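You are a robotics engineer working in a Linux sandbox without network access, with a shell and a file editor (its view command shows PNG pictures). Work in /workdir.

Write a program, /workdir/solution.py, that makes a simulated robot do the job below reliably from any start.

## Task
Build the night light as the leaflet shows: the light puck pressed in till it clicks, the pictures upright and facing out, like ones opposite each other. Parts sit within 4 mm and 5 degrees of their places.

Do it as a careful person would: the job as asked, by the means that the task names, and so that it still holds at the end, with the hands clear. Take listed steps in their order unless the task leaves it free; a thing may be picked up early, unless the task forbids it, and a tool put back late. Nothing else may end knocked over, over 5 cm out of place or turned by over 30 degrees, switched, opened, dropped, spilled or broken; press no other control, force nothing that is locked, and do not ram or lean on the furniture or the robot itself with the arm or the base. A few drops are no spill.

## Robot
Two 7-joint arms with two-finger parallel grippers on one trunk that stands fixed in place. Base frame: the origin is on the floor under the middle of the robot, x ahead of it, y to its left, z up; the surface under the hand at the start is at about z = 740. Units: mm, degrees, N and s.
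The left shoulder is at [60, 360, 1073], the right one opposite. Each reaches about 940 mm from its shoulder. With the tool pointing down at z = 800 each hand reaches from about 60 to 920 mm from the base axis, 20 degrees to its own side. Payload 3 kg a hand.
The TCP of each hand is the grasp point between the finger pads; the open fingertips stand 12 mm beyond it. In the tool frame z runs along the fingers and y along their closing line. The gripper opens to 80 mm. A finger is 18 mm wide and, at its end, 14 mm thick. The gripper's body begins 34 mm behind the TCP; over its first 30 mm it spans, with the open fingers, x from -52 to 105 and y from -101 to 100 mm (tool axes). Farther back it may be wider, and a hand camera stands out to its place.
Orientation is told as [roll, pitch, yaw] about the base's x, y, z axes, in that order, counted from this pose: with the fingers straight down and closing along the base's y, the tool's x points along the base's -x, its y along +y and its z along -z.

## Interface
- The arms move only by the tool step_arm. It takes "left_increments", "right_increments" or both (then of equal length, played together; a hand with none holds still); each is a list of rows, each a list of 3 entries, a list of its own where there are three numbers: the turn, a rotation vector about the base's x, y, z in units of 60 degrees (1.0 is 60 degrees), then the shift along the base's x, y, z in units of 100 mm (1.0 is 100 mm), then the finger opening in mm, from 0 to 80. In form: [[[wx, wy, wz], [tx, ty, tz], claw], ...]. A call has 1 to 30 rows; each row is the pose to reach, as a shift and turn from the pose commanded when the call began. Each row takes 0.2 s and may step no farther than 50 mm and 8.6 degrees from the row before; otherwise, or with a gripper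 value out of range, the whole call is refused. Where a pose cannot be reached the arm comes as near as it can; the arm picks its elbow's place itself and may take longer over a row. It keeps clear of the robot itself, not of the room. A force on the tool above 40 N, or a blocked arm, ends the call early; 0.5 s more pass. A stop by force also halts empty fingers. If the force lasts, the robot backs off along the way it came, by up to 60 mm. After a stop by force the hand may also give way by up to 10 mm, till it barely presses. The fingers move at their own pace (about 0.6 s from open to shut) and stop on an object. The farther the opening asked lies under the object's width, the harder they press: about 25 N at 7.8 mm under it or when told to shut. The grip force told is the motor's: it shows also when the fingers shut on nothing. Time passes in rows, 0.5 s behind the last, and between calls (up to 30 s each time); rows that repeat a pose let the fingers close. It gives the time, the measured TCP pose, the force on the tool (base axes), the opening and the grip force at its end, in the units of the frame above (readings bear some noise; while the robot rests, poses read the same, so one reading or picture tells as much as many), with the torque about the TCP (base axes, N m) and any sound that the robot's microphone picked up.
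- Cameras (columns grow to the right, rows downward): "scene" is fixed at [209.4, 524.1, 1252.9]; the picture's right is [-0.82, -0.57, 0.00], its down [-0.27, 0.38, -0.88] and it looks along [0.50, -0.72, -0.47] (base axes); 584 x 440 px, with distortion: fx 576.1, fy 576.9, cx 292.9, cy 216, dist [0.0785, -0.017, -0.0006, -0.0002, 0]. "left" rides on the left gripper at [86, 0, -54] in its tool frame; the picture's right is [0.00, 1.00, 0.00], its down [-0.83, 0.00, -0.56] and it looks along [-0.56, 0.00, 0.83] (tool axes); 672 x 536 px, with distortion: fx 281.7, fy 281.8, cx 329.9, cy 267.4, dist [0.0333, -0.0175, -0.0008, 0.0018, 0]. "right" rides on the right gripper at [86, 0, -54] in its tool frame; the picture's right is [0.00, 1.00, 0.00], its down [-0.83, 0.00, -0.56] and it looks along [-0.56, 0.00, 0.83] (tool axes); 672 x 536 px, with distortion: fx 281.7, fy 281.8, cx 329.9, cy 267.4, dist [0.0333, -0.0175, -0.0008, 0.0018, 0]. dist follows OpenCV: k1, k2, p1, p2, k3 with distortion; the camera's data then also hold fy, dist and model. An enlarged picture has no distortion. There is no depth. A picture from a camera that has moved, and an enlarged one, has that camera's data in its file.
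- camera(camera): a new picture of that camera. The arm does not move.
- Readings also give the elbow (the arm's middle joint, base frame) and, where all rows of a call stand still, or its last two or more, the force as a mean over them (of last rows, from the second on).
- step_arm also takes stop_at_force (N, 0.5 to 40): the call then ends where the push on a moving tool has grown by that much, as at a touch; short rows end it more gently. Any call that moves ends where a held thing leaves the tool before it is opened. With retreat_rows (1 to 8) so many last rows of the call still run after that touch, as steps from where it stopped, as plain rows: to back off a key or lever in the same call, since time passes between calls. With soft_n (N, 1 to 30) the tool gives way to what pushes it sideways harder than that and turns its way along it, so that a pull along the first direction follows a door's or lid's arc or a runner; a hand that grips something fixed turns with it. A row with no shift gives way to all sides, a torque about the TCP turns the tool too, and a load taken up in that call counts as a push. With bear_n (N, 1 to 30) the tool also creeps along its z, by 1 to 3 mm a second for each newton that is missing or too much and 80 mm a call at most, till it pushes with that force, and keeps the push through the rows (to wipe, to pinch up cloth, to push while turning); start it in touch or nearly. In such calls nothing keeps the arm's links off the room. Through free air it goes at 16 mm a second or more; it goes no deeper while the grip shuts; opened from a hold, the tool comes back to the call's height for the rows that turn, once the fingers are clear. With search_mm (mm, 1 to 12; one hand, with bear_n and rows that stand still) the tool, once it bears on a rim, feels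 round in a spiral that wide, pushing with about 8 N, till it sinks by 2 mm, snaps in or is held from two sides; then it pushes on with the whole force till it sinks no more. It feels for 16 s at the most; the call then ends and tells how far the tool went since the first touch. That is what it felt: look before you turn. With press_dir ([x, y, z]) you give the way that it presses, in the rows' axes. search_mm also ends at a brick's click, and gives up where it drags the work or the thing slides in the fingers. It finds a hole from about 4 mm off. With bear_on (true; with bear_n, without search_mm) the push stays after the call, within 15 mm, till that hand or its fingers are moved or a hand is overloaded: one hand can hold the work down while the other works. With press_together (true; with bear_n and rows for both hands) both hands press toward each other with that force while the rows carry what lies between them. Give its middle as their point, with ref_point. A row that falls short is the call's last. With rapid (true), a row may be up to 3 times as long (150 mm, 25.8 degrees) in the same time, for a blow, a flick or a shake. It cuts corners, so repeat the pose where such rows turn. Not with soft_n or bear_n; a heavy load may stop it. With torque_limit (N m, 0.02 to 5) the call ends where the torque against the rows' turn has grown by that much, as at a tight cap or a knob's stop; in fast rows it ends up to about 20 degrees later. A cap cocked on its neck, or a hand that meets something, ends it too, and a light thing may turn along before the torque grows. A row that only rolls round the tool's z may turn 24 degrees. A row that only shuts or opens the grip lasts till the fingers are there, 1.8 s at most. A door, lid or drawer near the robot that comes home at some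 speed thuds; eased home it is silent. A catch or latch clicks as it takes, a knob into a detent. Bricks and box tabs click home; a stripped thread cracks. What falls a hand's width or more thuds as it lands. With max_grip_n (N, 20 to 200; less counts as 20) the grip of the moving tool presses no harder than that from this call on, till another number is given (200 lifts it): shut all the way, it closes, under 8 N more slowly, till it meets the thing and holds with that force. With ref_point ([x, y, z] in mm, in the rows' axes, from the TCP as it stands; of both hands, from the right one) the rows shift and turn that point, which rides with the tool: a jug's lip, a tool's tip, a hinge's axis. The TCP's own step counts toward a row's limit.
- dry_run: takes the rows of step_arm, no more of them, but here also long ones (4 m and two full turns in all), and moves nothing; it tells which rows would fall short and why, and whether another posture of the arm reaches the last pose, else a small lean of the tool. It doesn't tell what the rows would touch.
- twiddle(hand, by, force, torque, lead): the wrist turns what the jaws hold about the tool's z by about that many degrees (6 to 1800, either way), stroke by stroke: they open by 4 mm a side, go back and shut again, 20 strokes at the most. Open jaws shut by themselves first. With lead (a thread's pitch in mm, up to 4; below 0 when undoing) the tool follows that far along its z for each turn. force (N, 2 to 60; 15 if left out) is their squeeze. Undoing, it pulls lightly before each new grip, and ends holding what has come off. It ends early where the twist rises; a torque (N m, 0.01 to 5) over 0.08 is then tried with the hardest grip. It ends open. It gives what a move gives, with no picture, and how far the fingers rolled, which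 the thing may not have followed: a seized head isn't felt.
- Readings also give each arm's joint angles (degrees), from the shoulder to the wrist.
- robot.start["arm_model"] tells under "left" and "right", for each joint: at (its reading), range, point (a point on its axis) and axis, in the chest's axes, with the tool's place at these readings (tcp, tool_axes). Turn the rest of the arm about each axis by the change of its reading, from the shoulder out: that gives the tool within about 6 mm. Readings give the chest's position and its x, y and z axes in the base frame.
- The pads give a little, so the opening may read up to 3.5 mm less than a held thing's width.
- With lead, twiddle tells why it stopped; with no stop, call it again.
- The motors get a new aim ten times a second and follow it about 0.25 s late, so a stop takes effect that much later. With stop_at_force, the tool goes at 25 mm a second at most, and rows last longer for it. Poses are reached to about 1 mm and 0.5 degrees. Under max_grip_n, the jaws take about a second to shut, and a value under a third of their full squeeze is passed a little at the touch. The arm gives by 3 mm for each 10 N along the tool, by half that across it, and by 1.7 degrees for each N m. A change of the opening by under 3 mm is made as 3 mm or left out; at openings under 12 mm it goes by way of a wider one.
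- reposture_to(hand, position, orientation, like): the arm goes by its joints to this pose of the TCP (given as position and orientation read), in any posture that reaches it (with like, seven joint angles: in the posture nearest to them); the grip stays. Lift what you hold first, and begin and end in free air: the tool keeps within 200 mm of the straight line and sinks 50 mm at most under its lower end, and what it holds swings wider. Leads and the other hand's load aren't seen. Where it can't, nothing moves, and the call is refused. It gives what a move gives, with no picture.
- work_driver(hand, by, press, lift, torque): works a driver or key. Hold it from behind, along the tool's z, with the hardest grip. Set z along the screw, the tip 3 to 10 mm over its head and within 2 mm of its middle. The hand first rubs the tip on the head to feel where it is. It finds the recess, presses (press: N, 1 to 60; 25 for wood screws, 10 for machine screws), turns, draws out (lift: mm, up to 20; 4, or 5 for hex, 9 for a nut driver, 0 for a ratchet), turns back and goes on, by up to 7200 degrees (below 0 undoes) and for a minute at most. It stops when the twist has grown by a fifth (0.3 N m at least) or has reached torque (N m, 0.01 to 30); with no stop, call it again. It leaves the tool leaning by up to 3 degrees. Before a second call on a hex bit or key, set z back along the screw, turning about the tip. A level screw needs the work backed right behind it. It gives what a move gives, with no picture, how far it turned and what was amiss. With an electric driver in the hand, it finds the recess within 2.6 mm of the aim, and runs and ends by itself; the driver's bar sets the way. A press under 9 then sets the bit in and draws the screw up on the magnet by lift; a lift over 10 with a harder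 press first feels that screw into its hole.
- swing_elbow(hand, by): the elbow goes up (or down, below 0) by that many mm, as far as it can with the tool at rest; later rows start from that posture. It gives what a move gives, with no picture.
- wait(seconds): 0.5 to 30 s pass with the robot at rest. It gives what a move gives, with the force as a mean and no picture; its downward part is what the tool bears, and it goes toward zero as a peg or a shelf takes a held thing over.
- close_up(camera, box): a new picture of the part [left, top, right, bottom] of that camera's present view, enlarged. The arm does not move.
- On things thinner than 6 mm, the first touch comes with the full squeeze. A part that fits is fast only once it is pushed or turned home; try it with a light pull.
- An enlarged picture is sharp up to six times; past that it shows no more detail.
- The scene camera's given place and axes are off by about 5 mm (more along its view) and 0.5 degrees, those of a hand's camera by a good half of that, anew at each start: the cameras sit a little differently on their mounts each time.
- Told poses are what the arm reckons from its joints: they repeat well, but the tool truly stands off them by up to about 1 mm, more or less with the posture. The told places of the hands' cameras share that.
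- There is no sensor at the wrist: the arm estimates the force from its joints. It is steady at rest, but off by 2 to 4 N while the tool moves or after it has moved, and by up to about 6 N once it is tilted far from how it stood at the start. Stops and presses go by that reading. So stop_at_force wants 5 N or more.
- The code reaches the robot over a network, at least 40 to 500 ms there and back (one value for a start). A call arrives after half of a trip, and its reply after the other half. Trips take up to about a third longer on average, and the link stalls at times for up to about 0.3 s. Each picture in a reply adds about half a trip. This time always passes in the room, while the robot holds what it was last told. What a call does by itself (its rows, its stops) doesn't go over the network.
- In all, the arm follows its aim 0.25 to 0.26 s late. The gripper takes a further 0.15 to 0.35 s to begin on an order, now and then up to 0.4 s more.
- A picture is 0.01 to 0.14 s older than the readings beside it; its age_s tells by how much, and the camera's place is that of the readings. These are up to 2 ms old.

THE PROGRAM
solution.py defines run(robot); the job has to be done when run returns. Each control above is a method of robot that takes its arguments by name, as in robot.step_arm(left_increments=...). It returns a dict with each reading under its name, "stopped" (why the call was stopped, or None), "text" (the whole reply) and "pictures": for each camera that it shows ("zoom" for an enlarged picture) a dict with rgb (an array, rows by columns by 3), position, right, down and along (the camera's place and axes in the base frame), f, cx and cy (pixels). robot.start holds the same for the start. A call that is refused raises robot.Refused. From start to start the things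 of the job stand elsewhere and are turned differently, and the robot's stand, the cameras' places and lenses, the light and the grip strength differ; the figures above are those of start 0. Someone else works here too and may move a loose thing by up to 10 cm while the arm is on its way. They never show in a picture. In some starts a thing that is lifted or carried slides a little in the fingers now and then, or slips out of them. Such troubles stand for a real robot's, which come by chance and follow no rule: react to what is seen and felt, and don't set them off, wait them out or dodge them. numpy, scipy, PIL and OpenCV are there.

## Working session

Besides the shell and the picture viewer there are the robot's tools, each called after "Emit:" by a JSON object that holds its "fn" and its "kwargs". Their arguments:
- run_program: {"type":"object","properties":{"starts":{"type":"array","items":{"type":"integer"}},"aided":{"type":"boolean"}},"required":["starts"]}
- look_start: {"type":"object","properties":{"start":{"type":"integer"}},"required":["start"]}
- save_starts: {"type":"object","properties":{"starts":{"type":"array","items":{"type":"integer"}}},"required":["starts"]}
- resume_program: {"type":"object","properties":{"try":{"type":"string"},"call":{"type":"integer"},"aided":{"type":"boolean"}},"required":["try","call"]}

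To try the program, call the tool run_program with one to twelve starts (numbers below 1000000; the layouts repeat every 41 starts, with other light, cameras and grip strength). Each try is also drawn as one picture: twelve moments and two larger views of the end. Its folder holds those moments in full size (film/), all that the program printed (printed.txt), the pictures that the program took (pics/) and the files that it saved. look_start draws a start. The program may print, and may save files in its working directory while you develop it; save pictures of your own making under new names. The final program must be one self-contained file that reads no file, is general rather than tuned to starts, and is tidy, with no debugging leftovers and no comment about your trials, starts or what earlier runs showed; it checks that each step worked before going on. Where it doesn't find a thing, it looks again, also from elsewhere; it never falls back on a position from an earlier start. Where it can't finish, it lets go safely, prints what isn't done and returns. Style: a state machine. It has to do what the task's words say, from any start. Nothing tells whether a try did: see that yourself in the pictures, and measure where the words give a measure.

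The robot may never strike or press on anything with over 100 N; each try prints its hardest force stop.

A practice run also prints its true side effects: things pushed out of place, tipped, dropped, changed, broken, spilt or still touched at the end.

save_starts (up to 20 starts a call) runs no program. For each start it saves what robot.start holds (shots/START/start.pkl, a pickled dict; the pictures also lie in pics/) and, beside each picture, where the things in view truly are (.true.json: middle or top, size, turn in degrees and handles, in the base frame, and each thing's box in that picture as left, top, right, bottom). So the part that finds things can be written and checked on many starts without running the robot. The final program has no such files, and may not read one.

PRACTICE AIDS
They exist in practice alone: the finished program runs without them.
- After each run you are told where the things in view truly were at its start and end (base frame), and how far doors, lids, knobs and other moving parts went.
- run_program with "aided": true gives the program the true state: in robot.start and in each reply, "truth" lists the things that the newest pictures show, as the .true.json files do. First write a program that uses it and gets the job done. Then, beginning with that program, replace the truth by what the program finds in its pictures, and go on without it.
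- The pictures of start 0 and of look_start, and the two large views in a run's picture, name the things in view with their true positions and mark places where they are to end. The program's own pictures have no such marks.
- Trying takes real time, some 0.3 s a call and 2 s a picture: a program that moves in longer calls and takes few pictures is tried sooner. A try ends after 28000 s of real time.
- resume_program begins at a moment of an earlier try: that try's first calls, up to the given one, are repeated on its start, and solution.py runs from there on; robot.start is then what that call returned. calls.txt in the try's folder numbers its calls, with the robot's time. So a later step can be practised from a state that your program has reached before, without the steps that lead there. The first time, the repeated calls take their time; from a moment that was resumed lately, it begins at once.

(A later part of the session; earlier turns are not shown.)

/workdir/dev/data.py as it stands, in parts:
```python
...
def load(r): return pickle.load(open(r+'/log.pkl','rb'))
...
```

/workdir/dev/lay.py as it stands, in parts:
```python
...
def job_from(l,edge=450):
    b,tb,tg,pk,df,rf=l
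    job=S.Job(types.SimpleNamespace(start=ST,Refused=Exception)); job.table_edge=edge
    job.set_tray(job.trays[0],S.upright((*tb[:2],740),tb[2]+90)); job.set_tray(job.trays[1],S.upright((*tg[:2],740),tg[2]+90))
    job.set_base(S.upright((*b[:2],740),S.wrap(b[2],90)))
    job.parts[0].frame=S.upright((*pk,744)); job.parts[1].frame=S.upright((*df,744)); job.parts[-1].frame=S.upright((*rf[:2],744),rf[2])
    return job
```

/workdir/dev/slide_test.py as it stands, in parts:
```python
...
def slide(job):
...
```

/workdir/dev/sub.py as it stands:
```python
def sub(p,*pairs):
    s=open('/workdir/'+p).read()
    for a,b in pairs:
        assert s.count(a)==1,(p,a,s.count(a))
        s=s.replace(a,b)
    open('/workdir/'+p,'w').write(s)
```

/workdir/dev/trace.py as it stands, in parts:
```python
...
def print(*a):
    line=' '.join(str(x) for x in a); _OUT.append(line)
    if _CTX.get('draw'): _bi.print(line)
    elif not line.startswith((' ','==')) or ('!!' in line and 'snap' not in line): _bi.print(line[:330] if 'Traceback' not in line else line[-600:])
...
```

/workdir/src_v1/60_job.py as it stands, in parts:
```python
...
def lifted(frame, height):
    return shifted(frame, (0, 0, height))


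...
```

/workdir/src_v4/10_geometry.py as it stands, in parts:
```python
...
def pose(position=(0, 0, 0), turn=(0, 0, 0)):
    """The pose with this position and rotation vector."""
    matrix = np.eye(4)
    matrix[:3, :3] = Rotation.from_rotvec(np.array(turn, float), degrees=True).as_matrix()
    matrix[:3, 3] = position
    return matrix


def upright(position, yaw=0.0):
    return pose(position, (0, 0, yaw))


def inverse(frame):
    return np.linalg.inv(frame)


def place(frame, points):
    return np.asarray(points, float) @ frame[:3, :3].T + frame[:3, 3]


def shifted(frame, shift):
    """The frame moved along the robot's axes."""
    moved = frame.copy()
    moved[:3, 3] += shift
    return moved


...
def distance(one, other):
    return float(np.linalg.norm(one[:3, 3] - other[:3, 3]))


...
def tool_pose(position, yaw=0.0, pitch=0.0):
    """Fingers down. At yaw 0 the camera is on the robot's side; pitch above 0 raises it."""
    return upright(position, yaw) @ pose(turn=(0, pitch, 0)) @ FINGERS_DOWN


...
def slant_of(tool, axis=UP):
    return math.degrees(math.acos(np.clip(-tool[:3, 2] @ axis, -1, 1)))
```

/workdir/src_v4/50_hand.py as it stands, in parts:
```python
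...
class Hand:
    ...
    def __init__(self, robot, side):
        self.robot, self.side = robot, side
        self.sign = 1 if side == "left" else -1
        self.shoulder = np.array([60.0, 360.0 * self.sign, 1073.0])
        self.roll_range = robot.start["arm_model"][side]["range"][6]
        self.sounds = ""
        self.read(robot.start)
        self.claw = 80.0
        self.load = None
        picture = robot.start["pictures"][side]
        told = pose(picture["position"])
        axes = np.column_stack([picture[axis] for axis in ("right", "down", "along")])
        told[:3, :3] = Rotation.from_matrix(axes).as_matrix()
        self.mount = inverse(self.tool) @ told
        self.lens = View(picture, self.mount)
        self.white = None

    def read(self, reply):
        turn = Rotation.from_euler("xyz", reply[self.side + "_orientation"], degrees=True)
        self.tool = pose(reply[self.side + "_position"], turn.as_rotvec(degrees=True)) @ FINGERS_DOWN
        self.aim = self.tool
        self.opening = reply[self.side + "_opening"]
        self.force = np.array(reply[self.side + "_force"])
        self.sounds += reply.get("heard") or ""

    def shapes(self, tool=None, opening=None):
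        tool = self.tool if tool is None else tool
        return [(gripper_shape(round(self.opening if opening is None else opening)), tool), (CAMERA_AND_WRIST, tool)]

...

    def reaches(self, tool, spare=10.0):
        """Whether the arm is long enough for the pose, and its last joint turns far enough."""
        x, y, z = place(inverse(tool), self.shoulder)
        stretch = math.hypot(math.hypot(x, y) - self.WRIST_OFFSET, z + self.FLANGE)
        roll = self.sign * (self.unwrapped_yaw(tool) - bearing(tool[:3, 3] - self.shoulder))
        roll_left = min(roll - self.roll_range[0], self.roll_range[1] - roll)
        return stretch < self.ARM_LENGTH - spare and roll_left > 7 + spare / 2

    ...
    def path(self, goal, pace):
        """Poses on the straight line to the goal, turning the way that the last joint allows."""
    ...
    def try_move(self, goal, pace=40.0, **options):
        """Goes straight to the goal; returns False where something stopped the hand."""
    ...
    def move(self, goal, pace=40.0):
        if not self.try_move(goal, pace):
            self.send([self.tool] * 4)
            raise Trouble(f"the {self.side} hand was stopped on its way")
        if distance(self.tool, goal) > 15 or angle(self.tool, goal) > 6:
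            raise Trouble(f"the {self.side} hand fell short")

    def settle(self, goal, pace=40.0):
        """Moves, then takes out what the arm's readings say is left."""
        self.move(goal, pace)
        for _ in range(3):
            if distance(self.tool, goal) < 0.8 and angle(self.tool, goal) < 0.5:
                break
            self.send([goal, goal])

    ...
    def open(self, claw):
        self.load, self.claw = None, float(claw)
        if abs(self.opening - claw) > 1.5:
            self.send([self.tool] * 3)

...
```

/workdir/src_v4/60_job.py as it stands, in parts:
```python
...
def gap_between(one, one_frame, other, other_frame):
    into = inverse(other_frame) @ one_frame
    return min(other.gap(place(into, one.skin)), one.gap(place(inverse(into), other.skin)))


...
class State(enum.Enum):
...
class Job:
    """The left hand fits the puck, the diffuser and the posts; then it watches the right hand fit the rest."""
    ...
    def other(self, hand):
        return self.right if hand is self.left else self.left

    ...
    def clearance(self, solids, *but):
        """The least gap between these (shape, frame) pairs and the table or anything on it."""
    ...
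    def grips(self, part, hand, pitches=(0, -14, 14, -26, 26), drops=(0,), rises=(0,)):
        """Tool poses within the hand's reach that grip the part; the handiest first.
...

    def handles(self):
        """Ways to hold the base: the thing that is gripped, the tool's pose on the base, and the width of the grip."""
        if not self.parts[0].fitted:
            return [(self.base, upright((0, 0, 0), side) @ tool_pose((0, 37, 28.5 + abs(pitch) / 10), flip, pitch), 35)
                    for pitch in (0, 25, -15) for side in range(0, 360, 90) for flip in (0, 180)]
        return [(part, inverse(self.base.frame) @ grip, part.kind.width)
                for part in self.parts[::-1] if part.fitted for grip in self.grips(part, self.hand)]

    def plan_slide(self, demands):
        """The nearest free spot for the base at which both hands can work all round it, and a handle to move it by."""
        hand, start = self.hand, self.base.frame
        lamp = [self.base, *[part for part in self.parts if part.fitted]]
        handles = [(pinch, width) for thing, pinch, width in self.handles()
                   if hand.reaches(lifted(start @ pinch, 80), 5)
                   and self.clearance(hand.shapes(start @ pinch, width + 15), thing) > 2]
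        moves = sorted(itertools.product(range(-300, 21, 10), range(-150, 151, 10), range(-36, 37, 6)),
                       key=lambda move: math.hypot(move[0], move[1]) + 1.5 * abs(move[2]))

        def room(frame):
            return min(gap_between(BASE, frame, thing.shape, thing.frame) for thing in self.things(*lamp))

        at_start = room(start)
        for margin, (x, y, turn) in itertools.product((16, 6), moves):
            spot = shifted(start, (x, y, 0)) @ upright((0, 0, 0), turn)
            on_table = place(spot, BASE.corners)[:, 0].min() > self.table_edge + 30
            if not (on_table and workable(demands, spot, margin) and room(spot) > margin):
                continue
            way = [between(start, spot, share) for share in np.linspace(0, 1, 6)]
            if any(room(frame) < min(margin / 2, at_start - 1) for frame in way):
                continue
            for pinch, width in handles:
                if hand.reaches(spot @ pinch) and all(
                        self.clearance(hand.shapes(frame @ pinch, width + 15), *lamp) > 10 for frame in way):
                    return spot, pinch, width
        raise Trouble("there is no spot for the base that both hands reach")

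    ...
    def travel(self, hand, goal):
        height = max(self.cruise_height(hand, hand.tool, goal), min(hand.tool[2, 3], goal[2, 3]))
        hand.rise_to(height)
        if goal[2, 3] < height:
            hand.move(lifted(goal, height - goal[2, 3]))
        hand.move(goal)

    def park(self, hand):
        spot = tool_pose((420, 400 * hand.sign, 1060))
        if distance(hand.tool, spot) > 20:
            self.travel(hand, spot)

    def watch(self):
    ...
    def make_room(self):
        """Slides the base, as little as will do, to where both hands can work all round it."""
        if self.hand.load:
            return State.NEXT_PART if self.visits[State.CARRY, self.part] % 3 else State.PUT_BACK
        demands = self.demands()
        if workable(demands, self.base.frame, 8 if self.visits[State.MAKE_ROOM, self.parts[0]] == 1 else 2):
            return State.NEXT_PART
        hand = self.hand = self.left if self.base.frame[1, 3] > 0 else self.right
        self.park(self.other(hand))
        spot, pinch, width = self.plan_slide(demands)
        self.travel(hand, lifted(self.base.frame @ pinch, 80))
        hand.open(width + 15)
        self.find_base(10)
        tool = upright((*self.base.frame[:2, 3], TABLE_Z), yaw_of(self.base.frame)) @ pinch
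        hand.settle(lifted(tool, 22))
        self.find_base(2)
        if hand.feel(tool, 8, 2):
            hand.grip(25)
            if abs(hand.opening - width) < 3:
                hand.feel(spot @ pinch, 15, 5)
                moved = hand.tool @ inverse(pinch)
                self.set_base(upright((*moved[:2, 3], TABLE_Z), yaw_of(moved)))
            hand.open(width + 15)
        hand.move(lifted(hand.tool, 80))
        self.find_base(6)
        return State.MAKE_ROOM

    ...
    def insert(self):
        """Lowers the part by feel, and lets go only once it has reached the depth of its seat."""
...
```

```bash
cd /workdir; python3 - <<'E'
import sys; sys.path.insert(0,'dev')
from sub import sub
sub('src/60_job.py',
('''                    for pitch in (0, 25, -15) for side in range(0, 360, 90) for flip in (0, 180)]
        return [(part, inverse(self.base.frame) @ grip, part.kind.width)
                for part in self.parts[::-1] if part.fitted for grip in self.grips(part, self.hand)]

    def plan_slide(self, demands):
        """The nearest free spot for the base at which both hands can work all round it, and a handle to move it by."""
        hand, start = self.hand, self.base.frame
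        lamp = [self.base, *[part for part in self.parts if part.fitted]]
        handles = [(pinch, width) for thing, pinch, width in self.handles()
                   if hand.reaches(lifted(start @ pinch, 80), 5)
                   and self.clearance(hand.shapes(start @ pinch, width + 15), thing) > 2]
''','''                    for pitch in (0, 25, -15, 38) for side in range(0, 360, 90) for flip in (0, 180)]
        return [(part, inverse(self.base.frame) @ grip, part.kind.width)
                for part in self.parts[::-1] if part.fitted for grip in self.grips(part, hand)]

    def plan_slide(self, demands):
        """The nearest free spot for the base at which both hands can work all round it, and a handle to move it by."""
        start, handles = self.base.frame, []
        lamp = [self.base, *[part for part in self.parts if part.fitted]]
        for hand in sorted(self.hands.values(), key=lambda each: -each.sign * start[1, 3]):
            for thing, pinch, width in self.handles(hand):
                leeway = self.clearance(hand.shapes(start @ pinch, width + 15), thing)
                if leeway > 2 and hand.reaches(lifted(start @ pinch, 80), 5):
                    handles.append((hand, pinch, width, min(10, leeway - 1)))
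'''),
('def handles(self):','def handles(self, hand):'),
('''            for pinch, width in handles:
                if hand.reaches(spot @ pinch) and all(
                        self.clearance(hand.shapes(frame @ pinch, width + 15), *lamp) > 10 for frame in way):
                    return spot, pinch, width
''','''            for hand, pinch, width, leeway in handles:
                if hand.reaches(spot @ pinch) and all(
                        self.clearance(hand.shapes(frame @ pinch, width + 15), *lamp) > leeway for frame in way):
                    return hand, spot, pinch, width
'''),
('''        hand = self.hand = self.left if self.base.frame[1, 3] > 0 else self.right
        self.park(self.other(hand))
        spot, pinch, width = self.plan_slide(demands)
''','''        hand, spot, pinch, width = self.plan_slide(demands)
        self.hand = hand
        self.park(self.other(hand))
'''))
E
cat > dev/far_test.py <<'E'
import sys,time; sys.path.insert(0,'/workdir/dev')
from slide_test import *
rng=np.random.default_rng(int(sys.argv[2])); bad=tot=0; t0=time.time()
while tot<int(sys.argv[1]) and time.time()-t0<480:
    by=rng.choice([130,180,230,280]); bx=731
    tb=(bx,by,round(-90+rng.uniform(-5,5))); tg=(round(bx+rng.uniform(-15,25)),round(by-rng.uniform(430,490)),round(-90+rng.uniform(-16,12)))
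    b=(round(rng.uniform(790,865)),round(by-rng.uniform(160,270)),round(rng.uniform(-45,45)))
    job=job_from((b,tb,tg,(bx-40,by+40),(bx-20,by-46),(tg[0],tg[1]-52,tg[2])),470)
    if min(S.gap_between(S.BASE,job.base.frame,t.shape,t.frame) for t in job.trays)<8: continue
    t=time.process_time(); tot+=1
    try:
        msg=slide(job)
        if time.process_time()-t>10 or msg.count('slide')>1 or 'slant 38' in msg: print(b,'ok',msg,f'{time.process_time()-t:.0f}s',flush=True)
    except S.Trouble as e: bad+=1; print('FAIL',b,tb,tg,f'{time.process_time()-t:.0f}s',flush=True)
print(bad,'of',tot)
E
(timeout 570 python3 dev/far_test.py 80 1 > /tmp/s1.txt &  timeout 570 python3 dev/far_test.py 80 2 > /tmp/s2.txt; wait); cut -c1-170 /tmp/s1.txt /tmp/s2.txt
```

```text
(857, -26, 8) ok  slide [-200.  -20.] 12 slant 38 3s
(862, -63, -15) ok  slide [-200.   30.] 36 slant 38 4s
(863, 51, 10) ok  slide [-180.    0.] 6 slant 38 32s
(844, -125, -41) ok  slide [-170.   80.] 6 slant 0 20s
(859, -24, -25) ok  slide [-270.   10.] 24 slant 38 9s
(864, 15, 29) ok  slide [-200.  -50.] 12 slant 38 4s
(861, -18, -19) ok  slide [-160.   20.] 0 slant 38 3s
0 of 80
(850, 2, -20) ok  slide [-150.   10.] 30 slant 38 3s
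(864, 14, 44) ok  slide [-280.  100.] 6 slant 38 8s
(854, 14, 2) ok  slide [-180.  -30.] 18 slant 38 4s
0 of 80
```

```bash
cd /workdir; python3 - <<'E'
import sys; sys.path.insert(0,'dev')
from sub import sub
sub('src/60_job.py',
('''            return [(self.base, upright((0, 0, 0), side) @ tool_pose((0, 37, 28.5 + abs(pitch) / 10), flip, pitch), 35)
                    for pitch in (0, 25, -15, 38) for side in range(0, 360, 90) for flip in (0, 180)]
''','''            return [(self.base, upright((0, 0, 0), side) @ tool_pose((0, 37, height), flip, pitch), 35)
                    for pitch, height in ((0, 28.5), (25, 31), (-15, 30), (38, 31))
                    for side in range(0, 360, 90) for flip in (0, 180)]
'''))
E
cat > dev/steep.py <<'E'
# ---- development only: only the steepest handle, and stop after the slide ----
_h0=Job.handles
Job.handles=lambda self,hand:[h for h in _h0(self,hand) if slant_of(h[1])>30]
Job.next_part=lambda self: State.WITHDRAW
E
python3 build.py trace steep
```

```text
(no output)
```

Emit:
{"fn": "run_program", "kwargs": {"starts": [63,65,51], "aided": true}}

```text
start 63: the program ran to its end; ended at 68 s after 28 calls; force stops 0; side effects: none; picture: runs/030_start63/film.png
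truly, at the start (base frame, mm): lamp base middle [840.0, -89.0, 750.0], turned -127.0 degrees; yellow diffuser middle [704.0, 77.0, 772.0], turned 96.0 degrees; lamp post middle [788.0, 189.0, 794.0], turned -94.0 degrees; lamp post middle [785.0, 145.0, 794.0], turned -94.0 degrees; lamp post middle [781.0, 101.0, 794.0], turned -94.0 degrees; lamp post middle [778.0, 57.0, 794.0], turned -94.0 degrees; whale panel middle [802.0, -258.0, 785.0], turned -95.0 degrees; jellyfish panel middle [756.0, -253.0, 785.0], turned -95.0 degrees; jellyfish panel middle [665.0, -245.0, 785.0], turned -95.0 degrees; whale panel middle [711.0, -249.0, 785.0], turned -95.0 degrees; lamp roof middle [722.0, -369.0, 768.0], turned -95.0 degrees; light puck middle [691.0, 170.0, 761.0], turned -94.0 degrees; beige lamp tray middle [728.0, 127.0, 749.0], turned -94.0 degrees; green lamp tray middle [727.0, -317.0, 751.0], turned -95.0 degrees
truly, at the end (base frame, mm): lamp base middle [664.0, -71.0, 750.0], turned -127.0 degrees; yellow diffuser middle [704.0, 77.0, 772.0], turned 96.0 degrees; lamp post middle [788.0, 189.0, 794.0], turned -94.0 degrees; lamp post middle [785.0, 145.0, 794.0], turned -94.0 degrees; lamp post middle [781.0, 101.0, 794.0], turned -94.0 degrees; lamp post middle [778.0, 57.0, 794.0], turned -94.0 degrees; whale panel middle [802.0, -258.0, 785.0], turned -95.0 degrees; jellyfish panel middle [756.0, -253.0, 785.0], turned -95.0 degrees; jellyfish panel middle [665.0, -245.0, 785.0], turned -95.0 degrees; whale panel middle [711.0, -249.0, 785.0], turned -95.0 degrees; lamp roof middle [722.0, -369.0, 768.0], turned -95.0 degrees; light puck middle [691.0, 170.0, 761.0], turned -94.0 degrees
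Not fitted: puck, diffuser, post, post, post, post, panel, panel, panel, panel, roof

start 65: the program ran to its end; ended at 298 s after 47 calls; force stops 0; side effects: none; picture: runs/030_start65/film.png
truly, at the start (base frame, mm): lamp base middle [840.0, 44.0, 750.0], turned 107.0 degrees; yellow diffuser middle [711.0, 184.0, 772.0], turned 59.0 degrees; lamp post middle [786.0, 296.0, 794.0], turned -90.0 degrees; lamp post middle [786.0, 252.0, 794.0], turned -90.0 degrees; lamp post middle [786.0, 208.0, 794.0], turned -90.0 degrees; lamp post middle [786.0, 164.0, 794.0], turned -90.0 degrees; whale panel middle [817.0, -135.0, 785.0], turned -86.0 degrees; jellyfish panel middle [771.0, -138.0, 785.0], turned -86.0 degrees; jellyfish panel middle [679.0, -143.0, 785.0], turned -86.0 degrees; whale panel middle [725.0, -141.0, 785.0], turned -86.0 degrees; lamp roof middle [755.0, -257.0, 768.0], turned -86.0 degrees; light puck middle [673.0, 286.0, 761.0], turned 42.0 degrees; beige lamp tray middle [731.0, 230.0, 749.0], turned -90.0 degrees; green lamp tray middle [752.0, -205.0, 751.0], turned -86.0 degrees
truly, at the end (base frame, mm): lamp base middle [840.0, 44.0, 750.0], turned 107.0 degrees; yellow diffuser middle [711.0, 184.0, 772.0], turned 59.0 degrees; lamp post middle [786.0, 296.0, 794.0], turned -90.0 degrees; lamp post middle [786.0, 252.0, 794.0], turned -90.0 degrees; lamp post middle [786.0, 208.0, 794.0], turned -90.0 degrees; lamp post middle [786.0, 164.0, 794.0], turned -90.0 degrees; whale panel middle [817.0, -135.0, 785.0], turned -86.0 degrees; jellyfish panel middle [771.0, -138.0, 785.0], turned -86.0 degrees; jellyfish panel middle [679.0, -143.0, 785.0], turned -86.0 degrees; whale panel middle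 [725.0, -141.0, 785.0], turned -86.0 degrees; lamp roof middle [755.0, -257.0, 768.0], turned -86.0 degrees; light puck middle [673.0, 286.0, 761.0], turned 42.0 degrees
MAKE_ROOM: there is no spot for the base that both hands reach
MAKE_ROOM: there is no spot for the base that both hands reach
MAKE_ROOM: there is no spot for the base that both hands reach
MAKE_ROOM: there is no spot for the base that both hands reach
MAKE_ROOM: there is no spot for the base that both hands reach
MAKE_ROOM: the left hand was stopped on its way
MAKE_ROOM: there is no spot for the base that both hands reach
MAKE_ROOM: there is no spot for the base that both hands reach
Not fitted: puck, diffuser, post, post, post, post, panel, panel, panel, panel, roof

start 51: the program ran to its end; ended at 94 s after 34 calls; force stops 0; side effects: none; picture: runs/030_start51/film.png
truly, at the start (base frame, mm): lamp base middle [841.0, -80.0, 750.0], turned -70.0 degrees; yellow diffuser middle [675.0, 63.0, 772.0], turned 161.0 degrees; lamp post middle [767.0, 198.0, 794.0], turned -94.0 degrees; lamp post middle [763.0, 154.0, 794.0], turned -94.0 degrees; lamp post middle [760.0, 110.0, 794.0], turned -94.0 degrees; lamp post middle [757.0, 66.0, 794.0], turned -94.0 degrees; whale panel middle [803.0, -255.0, 785.0], turned -86.0 degrees; jellyfish panel middle [757.0, -258.0, 785.0], turned -86.0 degrees; jellyfish panel middle [665.0, -264.0, 785.0], turned -86.0 degrees; whale panel middle [711.0, -261.0, 785.0], turned -86.0 degrees; lamp roof middle [742.0, -377.0, 768.0], turned -86.0 degrees; light puck middle [670.0, 179.0, 761.0], turned -94.0 degrees; beige lamp tray middle [707.0, 136.0, 749.0], turned -94.0 degrees; green lamp tray middle [739.0, -325.0, 751.0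], turned -86.0 degrees
truly, at the end (base frame, mm): lamp base middle [654.0, -73.0, 750.0], turned -47.0 degrees; yellow diffuser middle [675.0, 63.0, 772.0], turned 161.0 degrees; lamp post middle [767.0, 198.0, 794.0], turned -94.0 degrees; lamp post middle [763.0, 154.0, 794.0], turned -94.0 degrees; lamp post middle [760.0, 110.0, 794.0], turned -94.0 degrees; lamp post middle [757.0, 66.0, 794.0], turned -94.0 degrees; whale panel middle [803.0, -255.0, 785.0], turned -86.0 degrees; jellyfish panel middle [757.0, -258.0, 785.0], turned -86.0 degrees; jellyfish panel middle [665.0, -264.0, 785.0], turned -86.0 degrees; whale panel middle [711.0, -261.0, 785.0], turned -86.0 degrees; lamp roof middle [742.0, -377.0, 768.0], turned -86.0 degrees; light puck middle [670.0, 179.0, 761.0], turned -94.0 degrees; green lamp tray middle [739.0, -325.0, 751.0], turned -86.0 degrees; beige lamp tray middle [707.0, 136.0, 749.0], turned -94.0 degrees
MAKE_ROOM: the left hand was stopped on its way
WITHDRAW: the right hand was stopped on its way
Not fitted: puck, diffuser, post, post, post, post, panel, panel, panel, panel, roof
```

```bash
cd /workdir; for s in 51 65; do echo == $s; grep -v 'fit\[' runs/030_start$s/trace.txt | cut -c1-230 | grep -v '^    shows' | tail -n 32 | head -n 32; done; python3 - <<'E'
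import pickle
for s in (51,65):
    st,log=pickle.load(open(f'/workdir/runs/030_start{s}/log.pkl','rb'))
    for i,(n,k,r) in enumerate(log):
        if n=='step_arm' and (r['stopped'] or 'out of reach' in r['text']): print(s,i+1,r['text'][:420].replace('\n',' | '))
E
```

```text
== 51
    [3] r [ 659.2 -229.9 1070.5] [-0.1 15.  -0.2] F [-0.1 -1.  -0.3] o 80.0 0.0    q [ 5 21  8 88  0 86 13]
== make_room puck [6] cpu 8
    [7] r [ 421.8 -399.8 1059.4] [0.2 0.1 0.2] F [0.3 0.1 1. ] o 80.0 0.0    q [ -4 -32  -2 152  -1  60  -6]
    [8] l [ 714.5   72.6 1006.4] [ -0.1  22.4 -52.5] F [ 1.   2.5 -0.4] o 80.0 0.0    q [ 25  62   7  28 -16 110 -26]
    [9] l [ 714.3   72.4 1006.6] [ -0.1  22.4 -52.5] F [1.  1.8 0.1] o 80.0 0.1    q [ 25  62   7  28 -16 110 -26]
MAKE_ROOM: the left hand was stopped on its way
== survey puck [9] cpu 14
    [10] l [ 700.7  200.4 1069.4] [0.  0.1 0.1] F [-1.1 -1.  -1.5] o 80.0 0.0    q [14 20  0 92  0 68 14]
    [11] r [ 698.6 -131.  1070.1] [-0.1 -0.3  0.1] F [0.7 0.3 0.3] o 80.0 0.0    q [10 24 12 87 -5 70 23]
== make_room puck [13] cpu 21
    [14] l [ 420.   399.2 1059.9] [ 0.1  0.1 -0.1] F [-1.4 -0.1  0.1] o 80.0 0.1    q [  4 -33  -9 152  -6  61  -1]
    [15] r [789.8 -72.6 935.5] [  0.   26.2 137.1] F [-0.4  0.6  0.2] o 80.0 0.1    q [ 14  49  18  70 -45  60 -90]
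    [16] r [831.  -47.7 876.4] [   0.1   38.2 -160.7] F [ 0.1  0.6 -1.4] o 80.0 0.2    q [   1   58   26   76  -60   17 -139]
    [17] r [829.8 -47.2 851.8] [   0.    37.9 -161. ] F [-0.6  0.8 -0.3] o 80.0 0.0    q [   2   61   25   74  -60   16 -138]
    [18] r [829.8 -47.2 851.8] [   0.    37.9 -161. ] F [-0.4  0.7 -0.1] o 49.9 0.0    q [   2   61   25   74  -60   16 -138]
    [20] r [828.4 -45.4 792.7] [   0.    38.  -160.5] F [-0.6 -0.5 -2. ] o 49.9 0.1    q [   4   68   21   69  -62   13 -136]
    [22] r [827.8 -45.  771.2] [   0.   38. -160.] F [-0.8  0.   0.1] o 49.9 0.0 {'stop_at_force': 8}   q [   5   71   20   67  -63   12 -136]
    [23] r [827.8 -45.1 771.3] [   0.   38. -160.] F [-0.6  0.2 -0.1] o 35.1 24.7 {'max_grip_n': 25}   q [   5   71   20   67  -63   12 -136]
    [24] r [730.7 -45.5 770.7] [  -0.4   37.9 -149. ] F [-1.2  0.3 -0.4] o 35.1 24.8 {'stop_at_force': 15}   q [   9   58    9   88  -82   -5 -116]
    [25] r [632.  -45.2 770.7] [  -0.1   38.3 -137.5] F [ 1.1  0.5 -0.5] o 35.1 24.9 {'stop_at_force': 15}   q [  -7   54   29   99 -134    1  -84]
    [26] r [627.2 -45.6 771.1] [   0.2   37.8 -136.8] F [ 0.8  0.6 -0.6] o 35.1 24.5 {'stop_at_force': 15}   q [  -6   53   29  100 -134    1  -84]
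    [27] r [627.3 -45.1 771.6] [   0.    37.8 -137. ] F [0.9 0.4 0. ] o 49.9 0.0    q [  -6   53   29   99 -134    1  -84]
    [28] r [626.7 -45.9 851.3] [  -0.2   37.7 -137.1] F [ 0.2  0.5 -1. ] o 49.9 0.0    q [   4   40   16  103 -122   -9  -85]
== make_room puck [29] cpu 27
== withdraw puck [29] cpu 27
    [30] r [627.1 -45.8 851.3] [   0.    37.8 -137.1] F [-0.1  1.  -1. ] o 58.0 0.0    q [   4   40   16  103 -122   -9  -85]
    [31] r [627.3 -45.  940.2] [  -0.1   37.8 -137.1] F [-0.8 -0.1 -2.4] o 58.0 0.1    q [  29   31  -13  100 -123  -24  -71]
    [32] r [626.5 -45.8 940. ] [   0.    37.8 -137. ] F [-0.5  0.7 -1.2] o 80.0 0.1    q [  29   31  -12  100 -123  -24  -71]
    [33] r [ 581.2 -124.   967.7] [  0.1  29.8 173.9] F [-0.6  0.7 -1. ] o 80.0 0.1    q [  71   33  -52  101 -164  -33   24]
    [34] r [ 581.2 -124.   967.4] [  0.2  29.8 173.9] F [-0.5  0.4 -1.3] o 80.0 0.1    q [  71   33  -52  101 -164  -33   24]
WITHDRAW: the right hand was stopped on its way
Not fitted: puck, diffuser, post, post, post, post, panel, panel, panel, panel, roof
== 65
== make_room puck [22] cpu 114
MAKE_ROOM: there is no spot for the base that both hands reach
== survey puck [22] cpu 148
    [23] l [ 700.2  200.9 1069.9] [-0.3  0.2 -0.1] F [-0.7 -0.2  0.3] o 79.9 0.0    q [10 20  5 92 -2 68 15]
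    [24] r [ 700.6 -130.4 1069.6] [-0.2  0.3 -0.3] F [-1.7  1.  -0.6] o 79.9 0.0    q [19 24  1 86 -1 71 20]
== make_room puck [26] cpu 156
MAKE_ROOM: there is no spot for the base that both hands reach
== survey puck [26] cpu 189
    [27] l [ 560.4  259.2 1069.8] [0.1 9.9 0. ] F [-2.1  0.9 -0.1] o 79.9 0.2    q [  7  -1   4 118   2  73  10]
    [28] r [ 559.2 -359.3 1069.9] [0.4 9.3 0.2] F [-0.1  1.6 -0.8] o 79.9 0.1    q [  6  -3  -6 120   0  72   0]
    [31] l [ 659.1  131.8 1072.1] [ 0.3 15.   0.2] F [-0.2 -0.3  2.1] o 79.9 0.1    q [13 27  8 80  1 88 21]
    [32] r [ 660.2 -230.1 1070.4] [-0.1 15.5 -0.1] F [-2.3 -1.3 -1. ] o 79.9 0.1    q [12 22 -1 87  3 87 11]
== make_room puck [34] cpu 208
    [35] r [ 419.9 -400.  1059.5] [-0.1 -0.2  0.1] F [-0.4  1.  -0.3] o 79.9 0.1    q [  5 -33 -10 152  -7  61  -1]
    [36] l [ 724.4   88.7 1003.1] [  0.2  23.1 -55.8] F [-1.   0.9  0.6] o 79.9 0.1    q [ 25  63   5  28 -16 109 -31]
    [37] l [ 724.7   88.9 1002.6] [  0.2  23.1 -55.8] F [-1.3  0.3  1.3] o 79.9 0.1    q [ 25  63   5  27 -16 110 -31]
MAKE_ROOM: the left hand was stopped on its way
== survey puck [37] cpu 243
    [38] l [ 660.6  129.3 1070.5] [ 0.  14.9  0.2] F [-1.8  0.   1.8] o 79.9 0.1    q [20 27 -1 79  5 88 19]
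    [39] r [ 659.9 -229.2 1069.9] [-0.2 15.2  0. ] F [-1.   0.3 -1.4] o 79.9 0.0    q [13 21 -2 87  4 86 10]
== make_room puck [41] cpu 252
MAKE_ROOM: there is no spot for the base that both hands reach
== survey puck [41] cpu 289
    [42] l [ 700.4  200.3 1069. ] [-0.1  0.2 -0.2] F [-0.4 -1.3  0. ] o 79.9 0.1    q [17 20 -3 92  1 68 13]
    [43] r [ 700.2 -130.6 1071.1] [ 0.   0.  -0.1] F [-1.1  0.3 -1.1] o 79.9 0.1    q [20 24  0 86  0 70 20]
== make_room puck [45] cpu 297
MAKE_ROOM: there is no spot for the base that both hands reach
== give_up puck [45] cpu 331
== withdraw puck [45] cpu 331
    [46] l [ 419.6  400.2 1060.1] [-0.1  0.  -0.1] F [-0.6  1.5 -0.7] o 79.9 0.2    q [  7 -34 -13 152  -8  61   0]
    [47] r [ 419.8 -399.3 1059. ] [ 0.2 -0.2  0. ] F [ 0.1  1.6 -3.3] o 79.9 0.0    q [  7 -34 -12 152  -8  61   0]
Not fitted: puck, diffuser, post, post, post, post, panel, panel, panel, panel, roof
51 8 clock: 25.4 | left_position: [714.5, 72.6, 1006.4] | left_orientation: [-0.1, 22.4, -52.5] | left_force: [1.0, 2.5, -0.4] | left_torque: [-0.23, 0.15, 0.19] | left_opening: 80.0 | left_grasp_force: 0.0 | left_joint angles: [24.7, 62.5, 7.2, 27.8, -15.9, 110.3, -26.1] | left_elbow: [345.0, 218.0, 1146.0] | left hand out of reach, approached as far as the arm can: row 8 (row 8: the arm is stretched; short by 8.0 mm and 4.0 degrees) | righ
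51 33 clock: 92.7 | left_position: [420.2, 399.9, 1060.6] | left_orientation: [0.1, 0.1, -0.1] | left_force: [0.0, -0.7, 0.0] | left_torque: [0.06, 0.0, -0.01] | left_opening: 80.0 | left_grasp_force: 0.0 | left_joint angles: [3.6, -32.9, -9.3, 151.8, -5.8, 61.0, -1.5] | left_elbow: [-42.0, 380.2, 1382.0] | right_position: [581.2, -124.0, 967.7] | right_orientation: [0.1, 29.8, 173.9] | right_force: [-0.6, 0.7, -1.0] | right_torque: [0.03, 0.0, -
65 36 clock: 224.9 | left_position: [724.4, 88.7, 1003.1] | left_orientation: [0.2, 23.1, -55.8] | left_force: [-1.0, 0.9, 0.6] | left_torque: [-0.08, 0.1, -0.18] | left_opening: 79.9 | left_grasp_force: 0.1 | left_joint angles: [24.6, 62.7, 4.6, 28.1, -15.9, 109.4, -31.0] | left_elbow: [346.9, 220.7, 1144.9] | left hand out of reach, approached as far as the arm can: row 9 (row 9: the arm is stretched; short by 14.0 mm and 7.0 degrees) | rig
```

```bash
cd /workdir; rm -rf /tmp/src_no38; cp -r src /tmp/src_no38; sed -i 's/, (38, 31))/)/' /tmp/src_no38/60_job.py; (SRC=/tmp/src_no38 timeout 570 python3 dev/far_test.py 80 1 > /tmp/s1.txt &  SRC=/tmp/src_no38 timeout 570 python3 dev/far_test.py 80 2 > /tmp/s2.txt; wait); cut -c1-170 /tmp/s1.txt /tmp/s2.txt
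python3 - <<'E'
import pickle,glob,numpy as np
out=[]
for f in sorted(glob.glob('/workdir/runs/02[4-7]_*/log.pkl')):
    st,log=pickle.load(open(f,'rb'))
    q=np.array([r[s+'_joint angles'] for n,k,r in log for s in ('left','right') if s+'_joint angles' in r])
    oor=sum('out of reach' in r['text'] for n,k,r in log if n=='step_arm')
    out.append((f.split('/')[-2][2:].replace('start',''),int(np.abs(q[:,4]).max()),int(q[:,5].min()),oor))
print(out)
E
```

```text
FAIL (862, -63, -15) (731, np.int64(180), -95) (749, -254, -103) 21s
FAIL (863, 51, 10) (731, np.int64(230), -92) (738, -224, -96) 43s
(844, -125, -41) ok  slide [-170.   80.] 6 slant 0 18s
FAIL (859, -24, -25) (731, np.int64(230), -94) (745, -233, -94) 26s
FAIL (864, 15, 29) (731, np.int64(180), -94) (729, -307, -79) 58s
FAIL (861, -18, -19) (731, np.int64(230), -88) (733, -217, -88) 66s
5 of 80
FAIL (864, 14, 44) (731, np.int64(280), -93) (722, -176, -89) 24s
1 of 80
[('4_246', 68, -10, 0), ('4_247', 99, 32, 0), ('4_248', 41, 5, 0), ('4_249', 126, 20, 0), ('4_250', 65, -15, 0), ('4_251', 84, 2, 0), ('5_252', 57, 19, 0), ('5_253', 55, 13, 0), ('5_254', 56, 13, 0), ('5_255', 80, 12, 0), ('6_256', 45, 4, 0), ('6_257', 50, 0, 0), ('6_258', 58, 16, 0), ('6_259', 46, -7, 0), ('6_260', 55, 14, 0), ('6_261', 56, 14, 0), ('6_262', 66, 13, 0), ('6_263', 49, 21, 0), ('6_264', 44, 2, 0), ('6_265', 35, 0, 0), ('6_287', 46, -11, 0), ('6_288', 55, 11, 0), ('7_289', 33, 1, 0), ('7_290', 39, 1, 0), ('7_291', 56, 8, 0), ('7_292', 32, 0, 0), ('7_293', 33, 0, 0), ('7_294', 55, 14, 0), ('7_295', 51, 26, 0), ('7_296', 42, 20, 0), ('7_297', 47, 6, 0), ('7_298', 31, 0, 0), ('7_299', 72, 8, 0), ('7_300', 43, -7, 0)]
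```

```bash
cd /workdir; python3 - <<'E'
import sys; sys.path.insert(0,'dev')
from sub import sub
sub('src/50_hand.py',
('''        self.roll_range = robot''','''        self.rest = tool_pose((420, 400 * self.sign, 1060))
        self.roll_range = robot'''),
('''        self.force = np.array(reply[self.side + "_force"])
''','''        self.twisted = abs(reply[self.side + "_joint angles"][4]) > 100
'''),
('''    def reaches(self, tool, spare=10.0):
        """Whether the arm is long enough for the pose, and its last joint turns far enough."""
        x, y, z = place(inverse(tool), self.shoulder)
        stretch = math.hypot(math.hypot(x, y) - self.WRIST_OFFSET, z + self.FLANGE)
        roll''','''    def stretch(self, tool):
        """How far the wrist is from the shoulder at this pose."""
        x, y, z = place(inverse(tool), self.shoulder)
        return math.hypot(math.hypot(x, y) - self.WRIST_OFFSET, z + self.FLANGE)

    def reaches(self, tool, spare=10.0):
        """Whether the arm is long enough for the pose, and its last joint turns far enough."""
        roll'''),
('return stretch < self.ARM_LENGTH','return self.stretch(tool) < self.ARM_LENGTH'),
('''    def settle(self''','''    def cross_to(self, goal):
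        """Moves through free air; where turning on the way would overstretch the arm, it turns at the nearer end."""
        if max(map(self.stretch, self.path(goal, 40))) > self.ARM_LENGTH:
            near, far = sorted((self.tool, goal), key=lambda end: math.dist(end[:3, 3], self.shoulder))
            self.move(shifted(far, (near - far)[:3, 3]))
        self.move(goal)

    def unwind(self):
        """Takes an arm whose wrist has turned over back to its rest, by its joints."""
        self.try_move(lifted(self.tool, 60), 20)
        self.read(self.robot.reposture_to(hand=self.side, position=self.rest[:3, 3].tolist(), orientation=[0, 0, 0],
                                          like=list(self.robot.start[self.side + "_joint angles"])))

    def settle(self'''))
sub('src/60_job.py',
('''        if goal[2, 3] < height:
            hand.move(lifted(goal, height - goal[2, 3]))
        hand.move(goal)

    def park(self, hand):
        spot = tool_pose((420, 400 * hand.sign, 1060))
        if distance(hand.tool, spot) > 20:
            self.travel(hand, spot)
''','''        if hand.twisted and not hand.load:
            hand.unwind()
        hand.cross_to(lifted(goal, max(height - goal[2, 3], 0)))
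        if goal[2, 3] < height:
            hand.move(goal)

    def park(self, hand):
        if distance(hand.tool, hand.rest) > 20:
            self.travel(hand, hand.rest)
'''))
E
grep -n '\.force\b' src/*.py; python3 build.py trace steep
```

```text
(no output)
```

Emit:
{"fn": "run_program", "kwargs": {"starts": [51,92], "aided": true}}

```text
start 51: the program ran to its end; ended at 113 s after 47 calls; force stops 0; side effects: none; picture: runs/031_start51/film.png
truly, at the start (base frame, mm): lamp base middle [841.0, -80.0, 750.0], turned -70.0 degrees; yellow diffuser middle [675.0, 63.0, 772.0], turned 161.0 degrees; lamp post middle [767.0, 198.0, 794.0], turned -94.0 degrees; lamp post middle [763.0, 154.0, 794.0], turned -94.0 degrees; lamp post middle [760.0, 110.0, 794.0], turned -94.0 degrees; lamp post middle [757.0, 66.0, 794.0], turned -94.0 degrees; whale panel middle [803.0, -255.0, 785.0], turned -86.0 degrees; jellyfish panel middle [757.0, -258.0, 785.0], turned -86.0 degrees; jellyfish panel middle [665.0, -264.0, 785.0], turned -86.0 degrees; whale panel middle [711.0, -261.0, 785.0], turned -86.0 degrees; lamp roof middle [742.0, -377.0, 768.0], turned -86.0 degrees; light puck middle [670.0, 179.0, 761.0], turned -94.0 degrees; beige lamp tray middle [707.0, 136.0, 749.0], turned -94.0 degrees; green lamp tray middle [739.0, -325.0, 751.0], turned -86.0 degrees
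truly, at the end (base frame, mm): lamp base middle [642.0, -80.0, 750.0], turned -52.0 degrees; yellow diffuser middle [675.0, 63.0, 772.0], turned 161.0 degrees; lamp post middle [767.0, 198.0, 794.0], turned -94.0 degrees; lamp post middle [763.0, 154.0, 794.0], turned -94.0 degrees; lamp post middle [760.0, 110.0, 794.0], turned -94.0 degrees; lamp post middle [757.0, 66.0, 794.0], turned -94.0 degrees; whale panel middle [803.0, -255.0, 785.0], turned -86.0 degrees; jellyfish panel middle [757.0, -258.0, 785.0], turned -86.0 degrees; jellyfish panel middle [665.0, -264.0, 785.0], turned -86.0 degrees; whale panel middle [711.0, -261.0, 785.0], turned -86.0 degrees; lamp roof middle [742.0, -377.0, 768.0], turned -86.0 degrees; light puck middle [670.0, 179.0, 761.0], turned -94.0 degrees
Not fitted: puck, diffuser, post, post, post, post, panel, panel, panel, panel, roof

start 92: the program ran to its end; ended at 82 s after 39 calls; force stops 0; side effects: none; picture: runs/031_start92/film.png
truly, at the start (base frame, mm): lamp base middle [841.0, -80.0, 750.0], turned -70.0 degrees; yellow diffuser middle [675.0, 64.0, 772.0], turned 161.0 degrees; lamp post middle [766.0, 198.0, 794.0], turned -94.0 degrees; lamp post middle [763.0, 154.0, 794.0], turned -94.0 degrees; lamp post middle [760.0, 111.0, 794.0], turned -94.0 degrees; lamp post middle [757.0, 67.0, 794.0], turned -94.0 degrees; whale panel middle [803.0, -255.0, 785.0], turned -86.0 degrees; jellyfish panel middle [757.0, -258.0, 785.0], turned -86.0 degrees; jellyfish panel middle [665.0, -264.0, 785.0], turned -86.0 degrees; whale panel middle [711.0, -261.0, 785.0], turned -86.0 degrees; lamp roof middle [742.0, -377.0, 768.0], turned -86.0 degrees; light puck middle [670.0, 179.0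, 761.0], turned -94.0 degrees; beige lamp tray middle [707.0, 137.0, 749.0], turned -94.0 degrees; green lamp tray middle [739.0, -325.0, 751.0], turned -86.0 degrees
truly, at the end (base frame, mm): lamp base middle [657.0, -55.0, 750.0], turned -65.0 degrees; yellow diffuser middle [675.0, 64.0, 772.0], turned 161.0 degrees; lamp post middle [766.0, 198.0, 794.0], turned -94.0 degrees; lamp post middle [763.0, 154.0, 794.0], turned -94.0 degrees; lamp post middle [760.0, 111.0, 794.0], turned -94.0 degrees; lamp post middle [757.0, 67.0, 794.0], turned -94.0 degrees; whale panel middle [803.0, -255.0, 785.0], turned -86.0 degrees; jellyfish panel middle [757.0, -258.0, 785.0], turned -86.0 degrees; jellyfish panel middle [665.0, -264.0, 785.0], turned -86.0 degrees; whale panel middle [711.0, -261.0, 785.0], turned -86.0 degrees; lamp roof middle [742.0, -377.0, 768.0], turned -86.0 degrees; light puck middle [670.0, 179.0, 761.0], turned -94.0 degrees
MAKE_ROOM: the right hand was stopped on its way
Not fitted: puck, diffuser, post, post, post, post, panel, panel, panel, panel, roof
```

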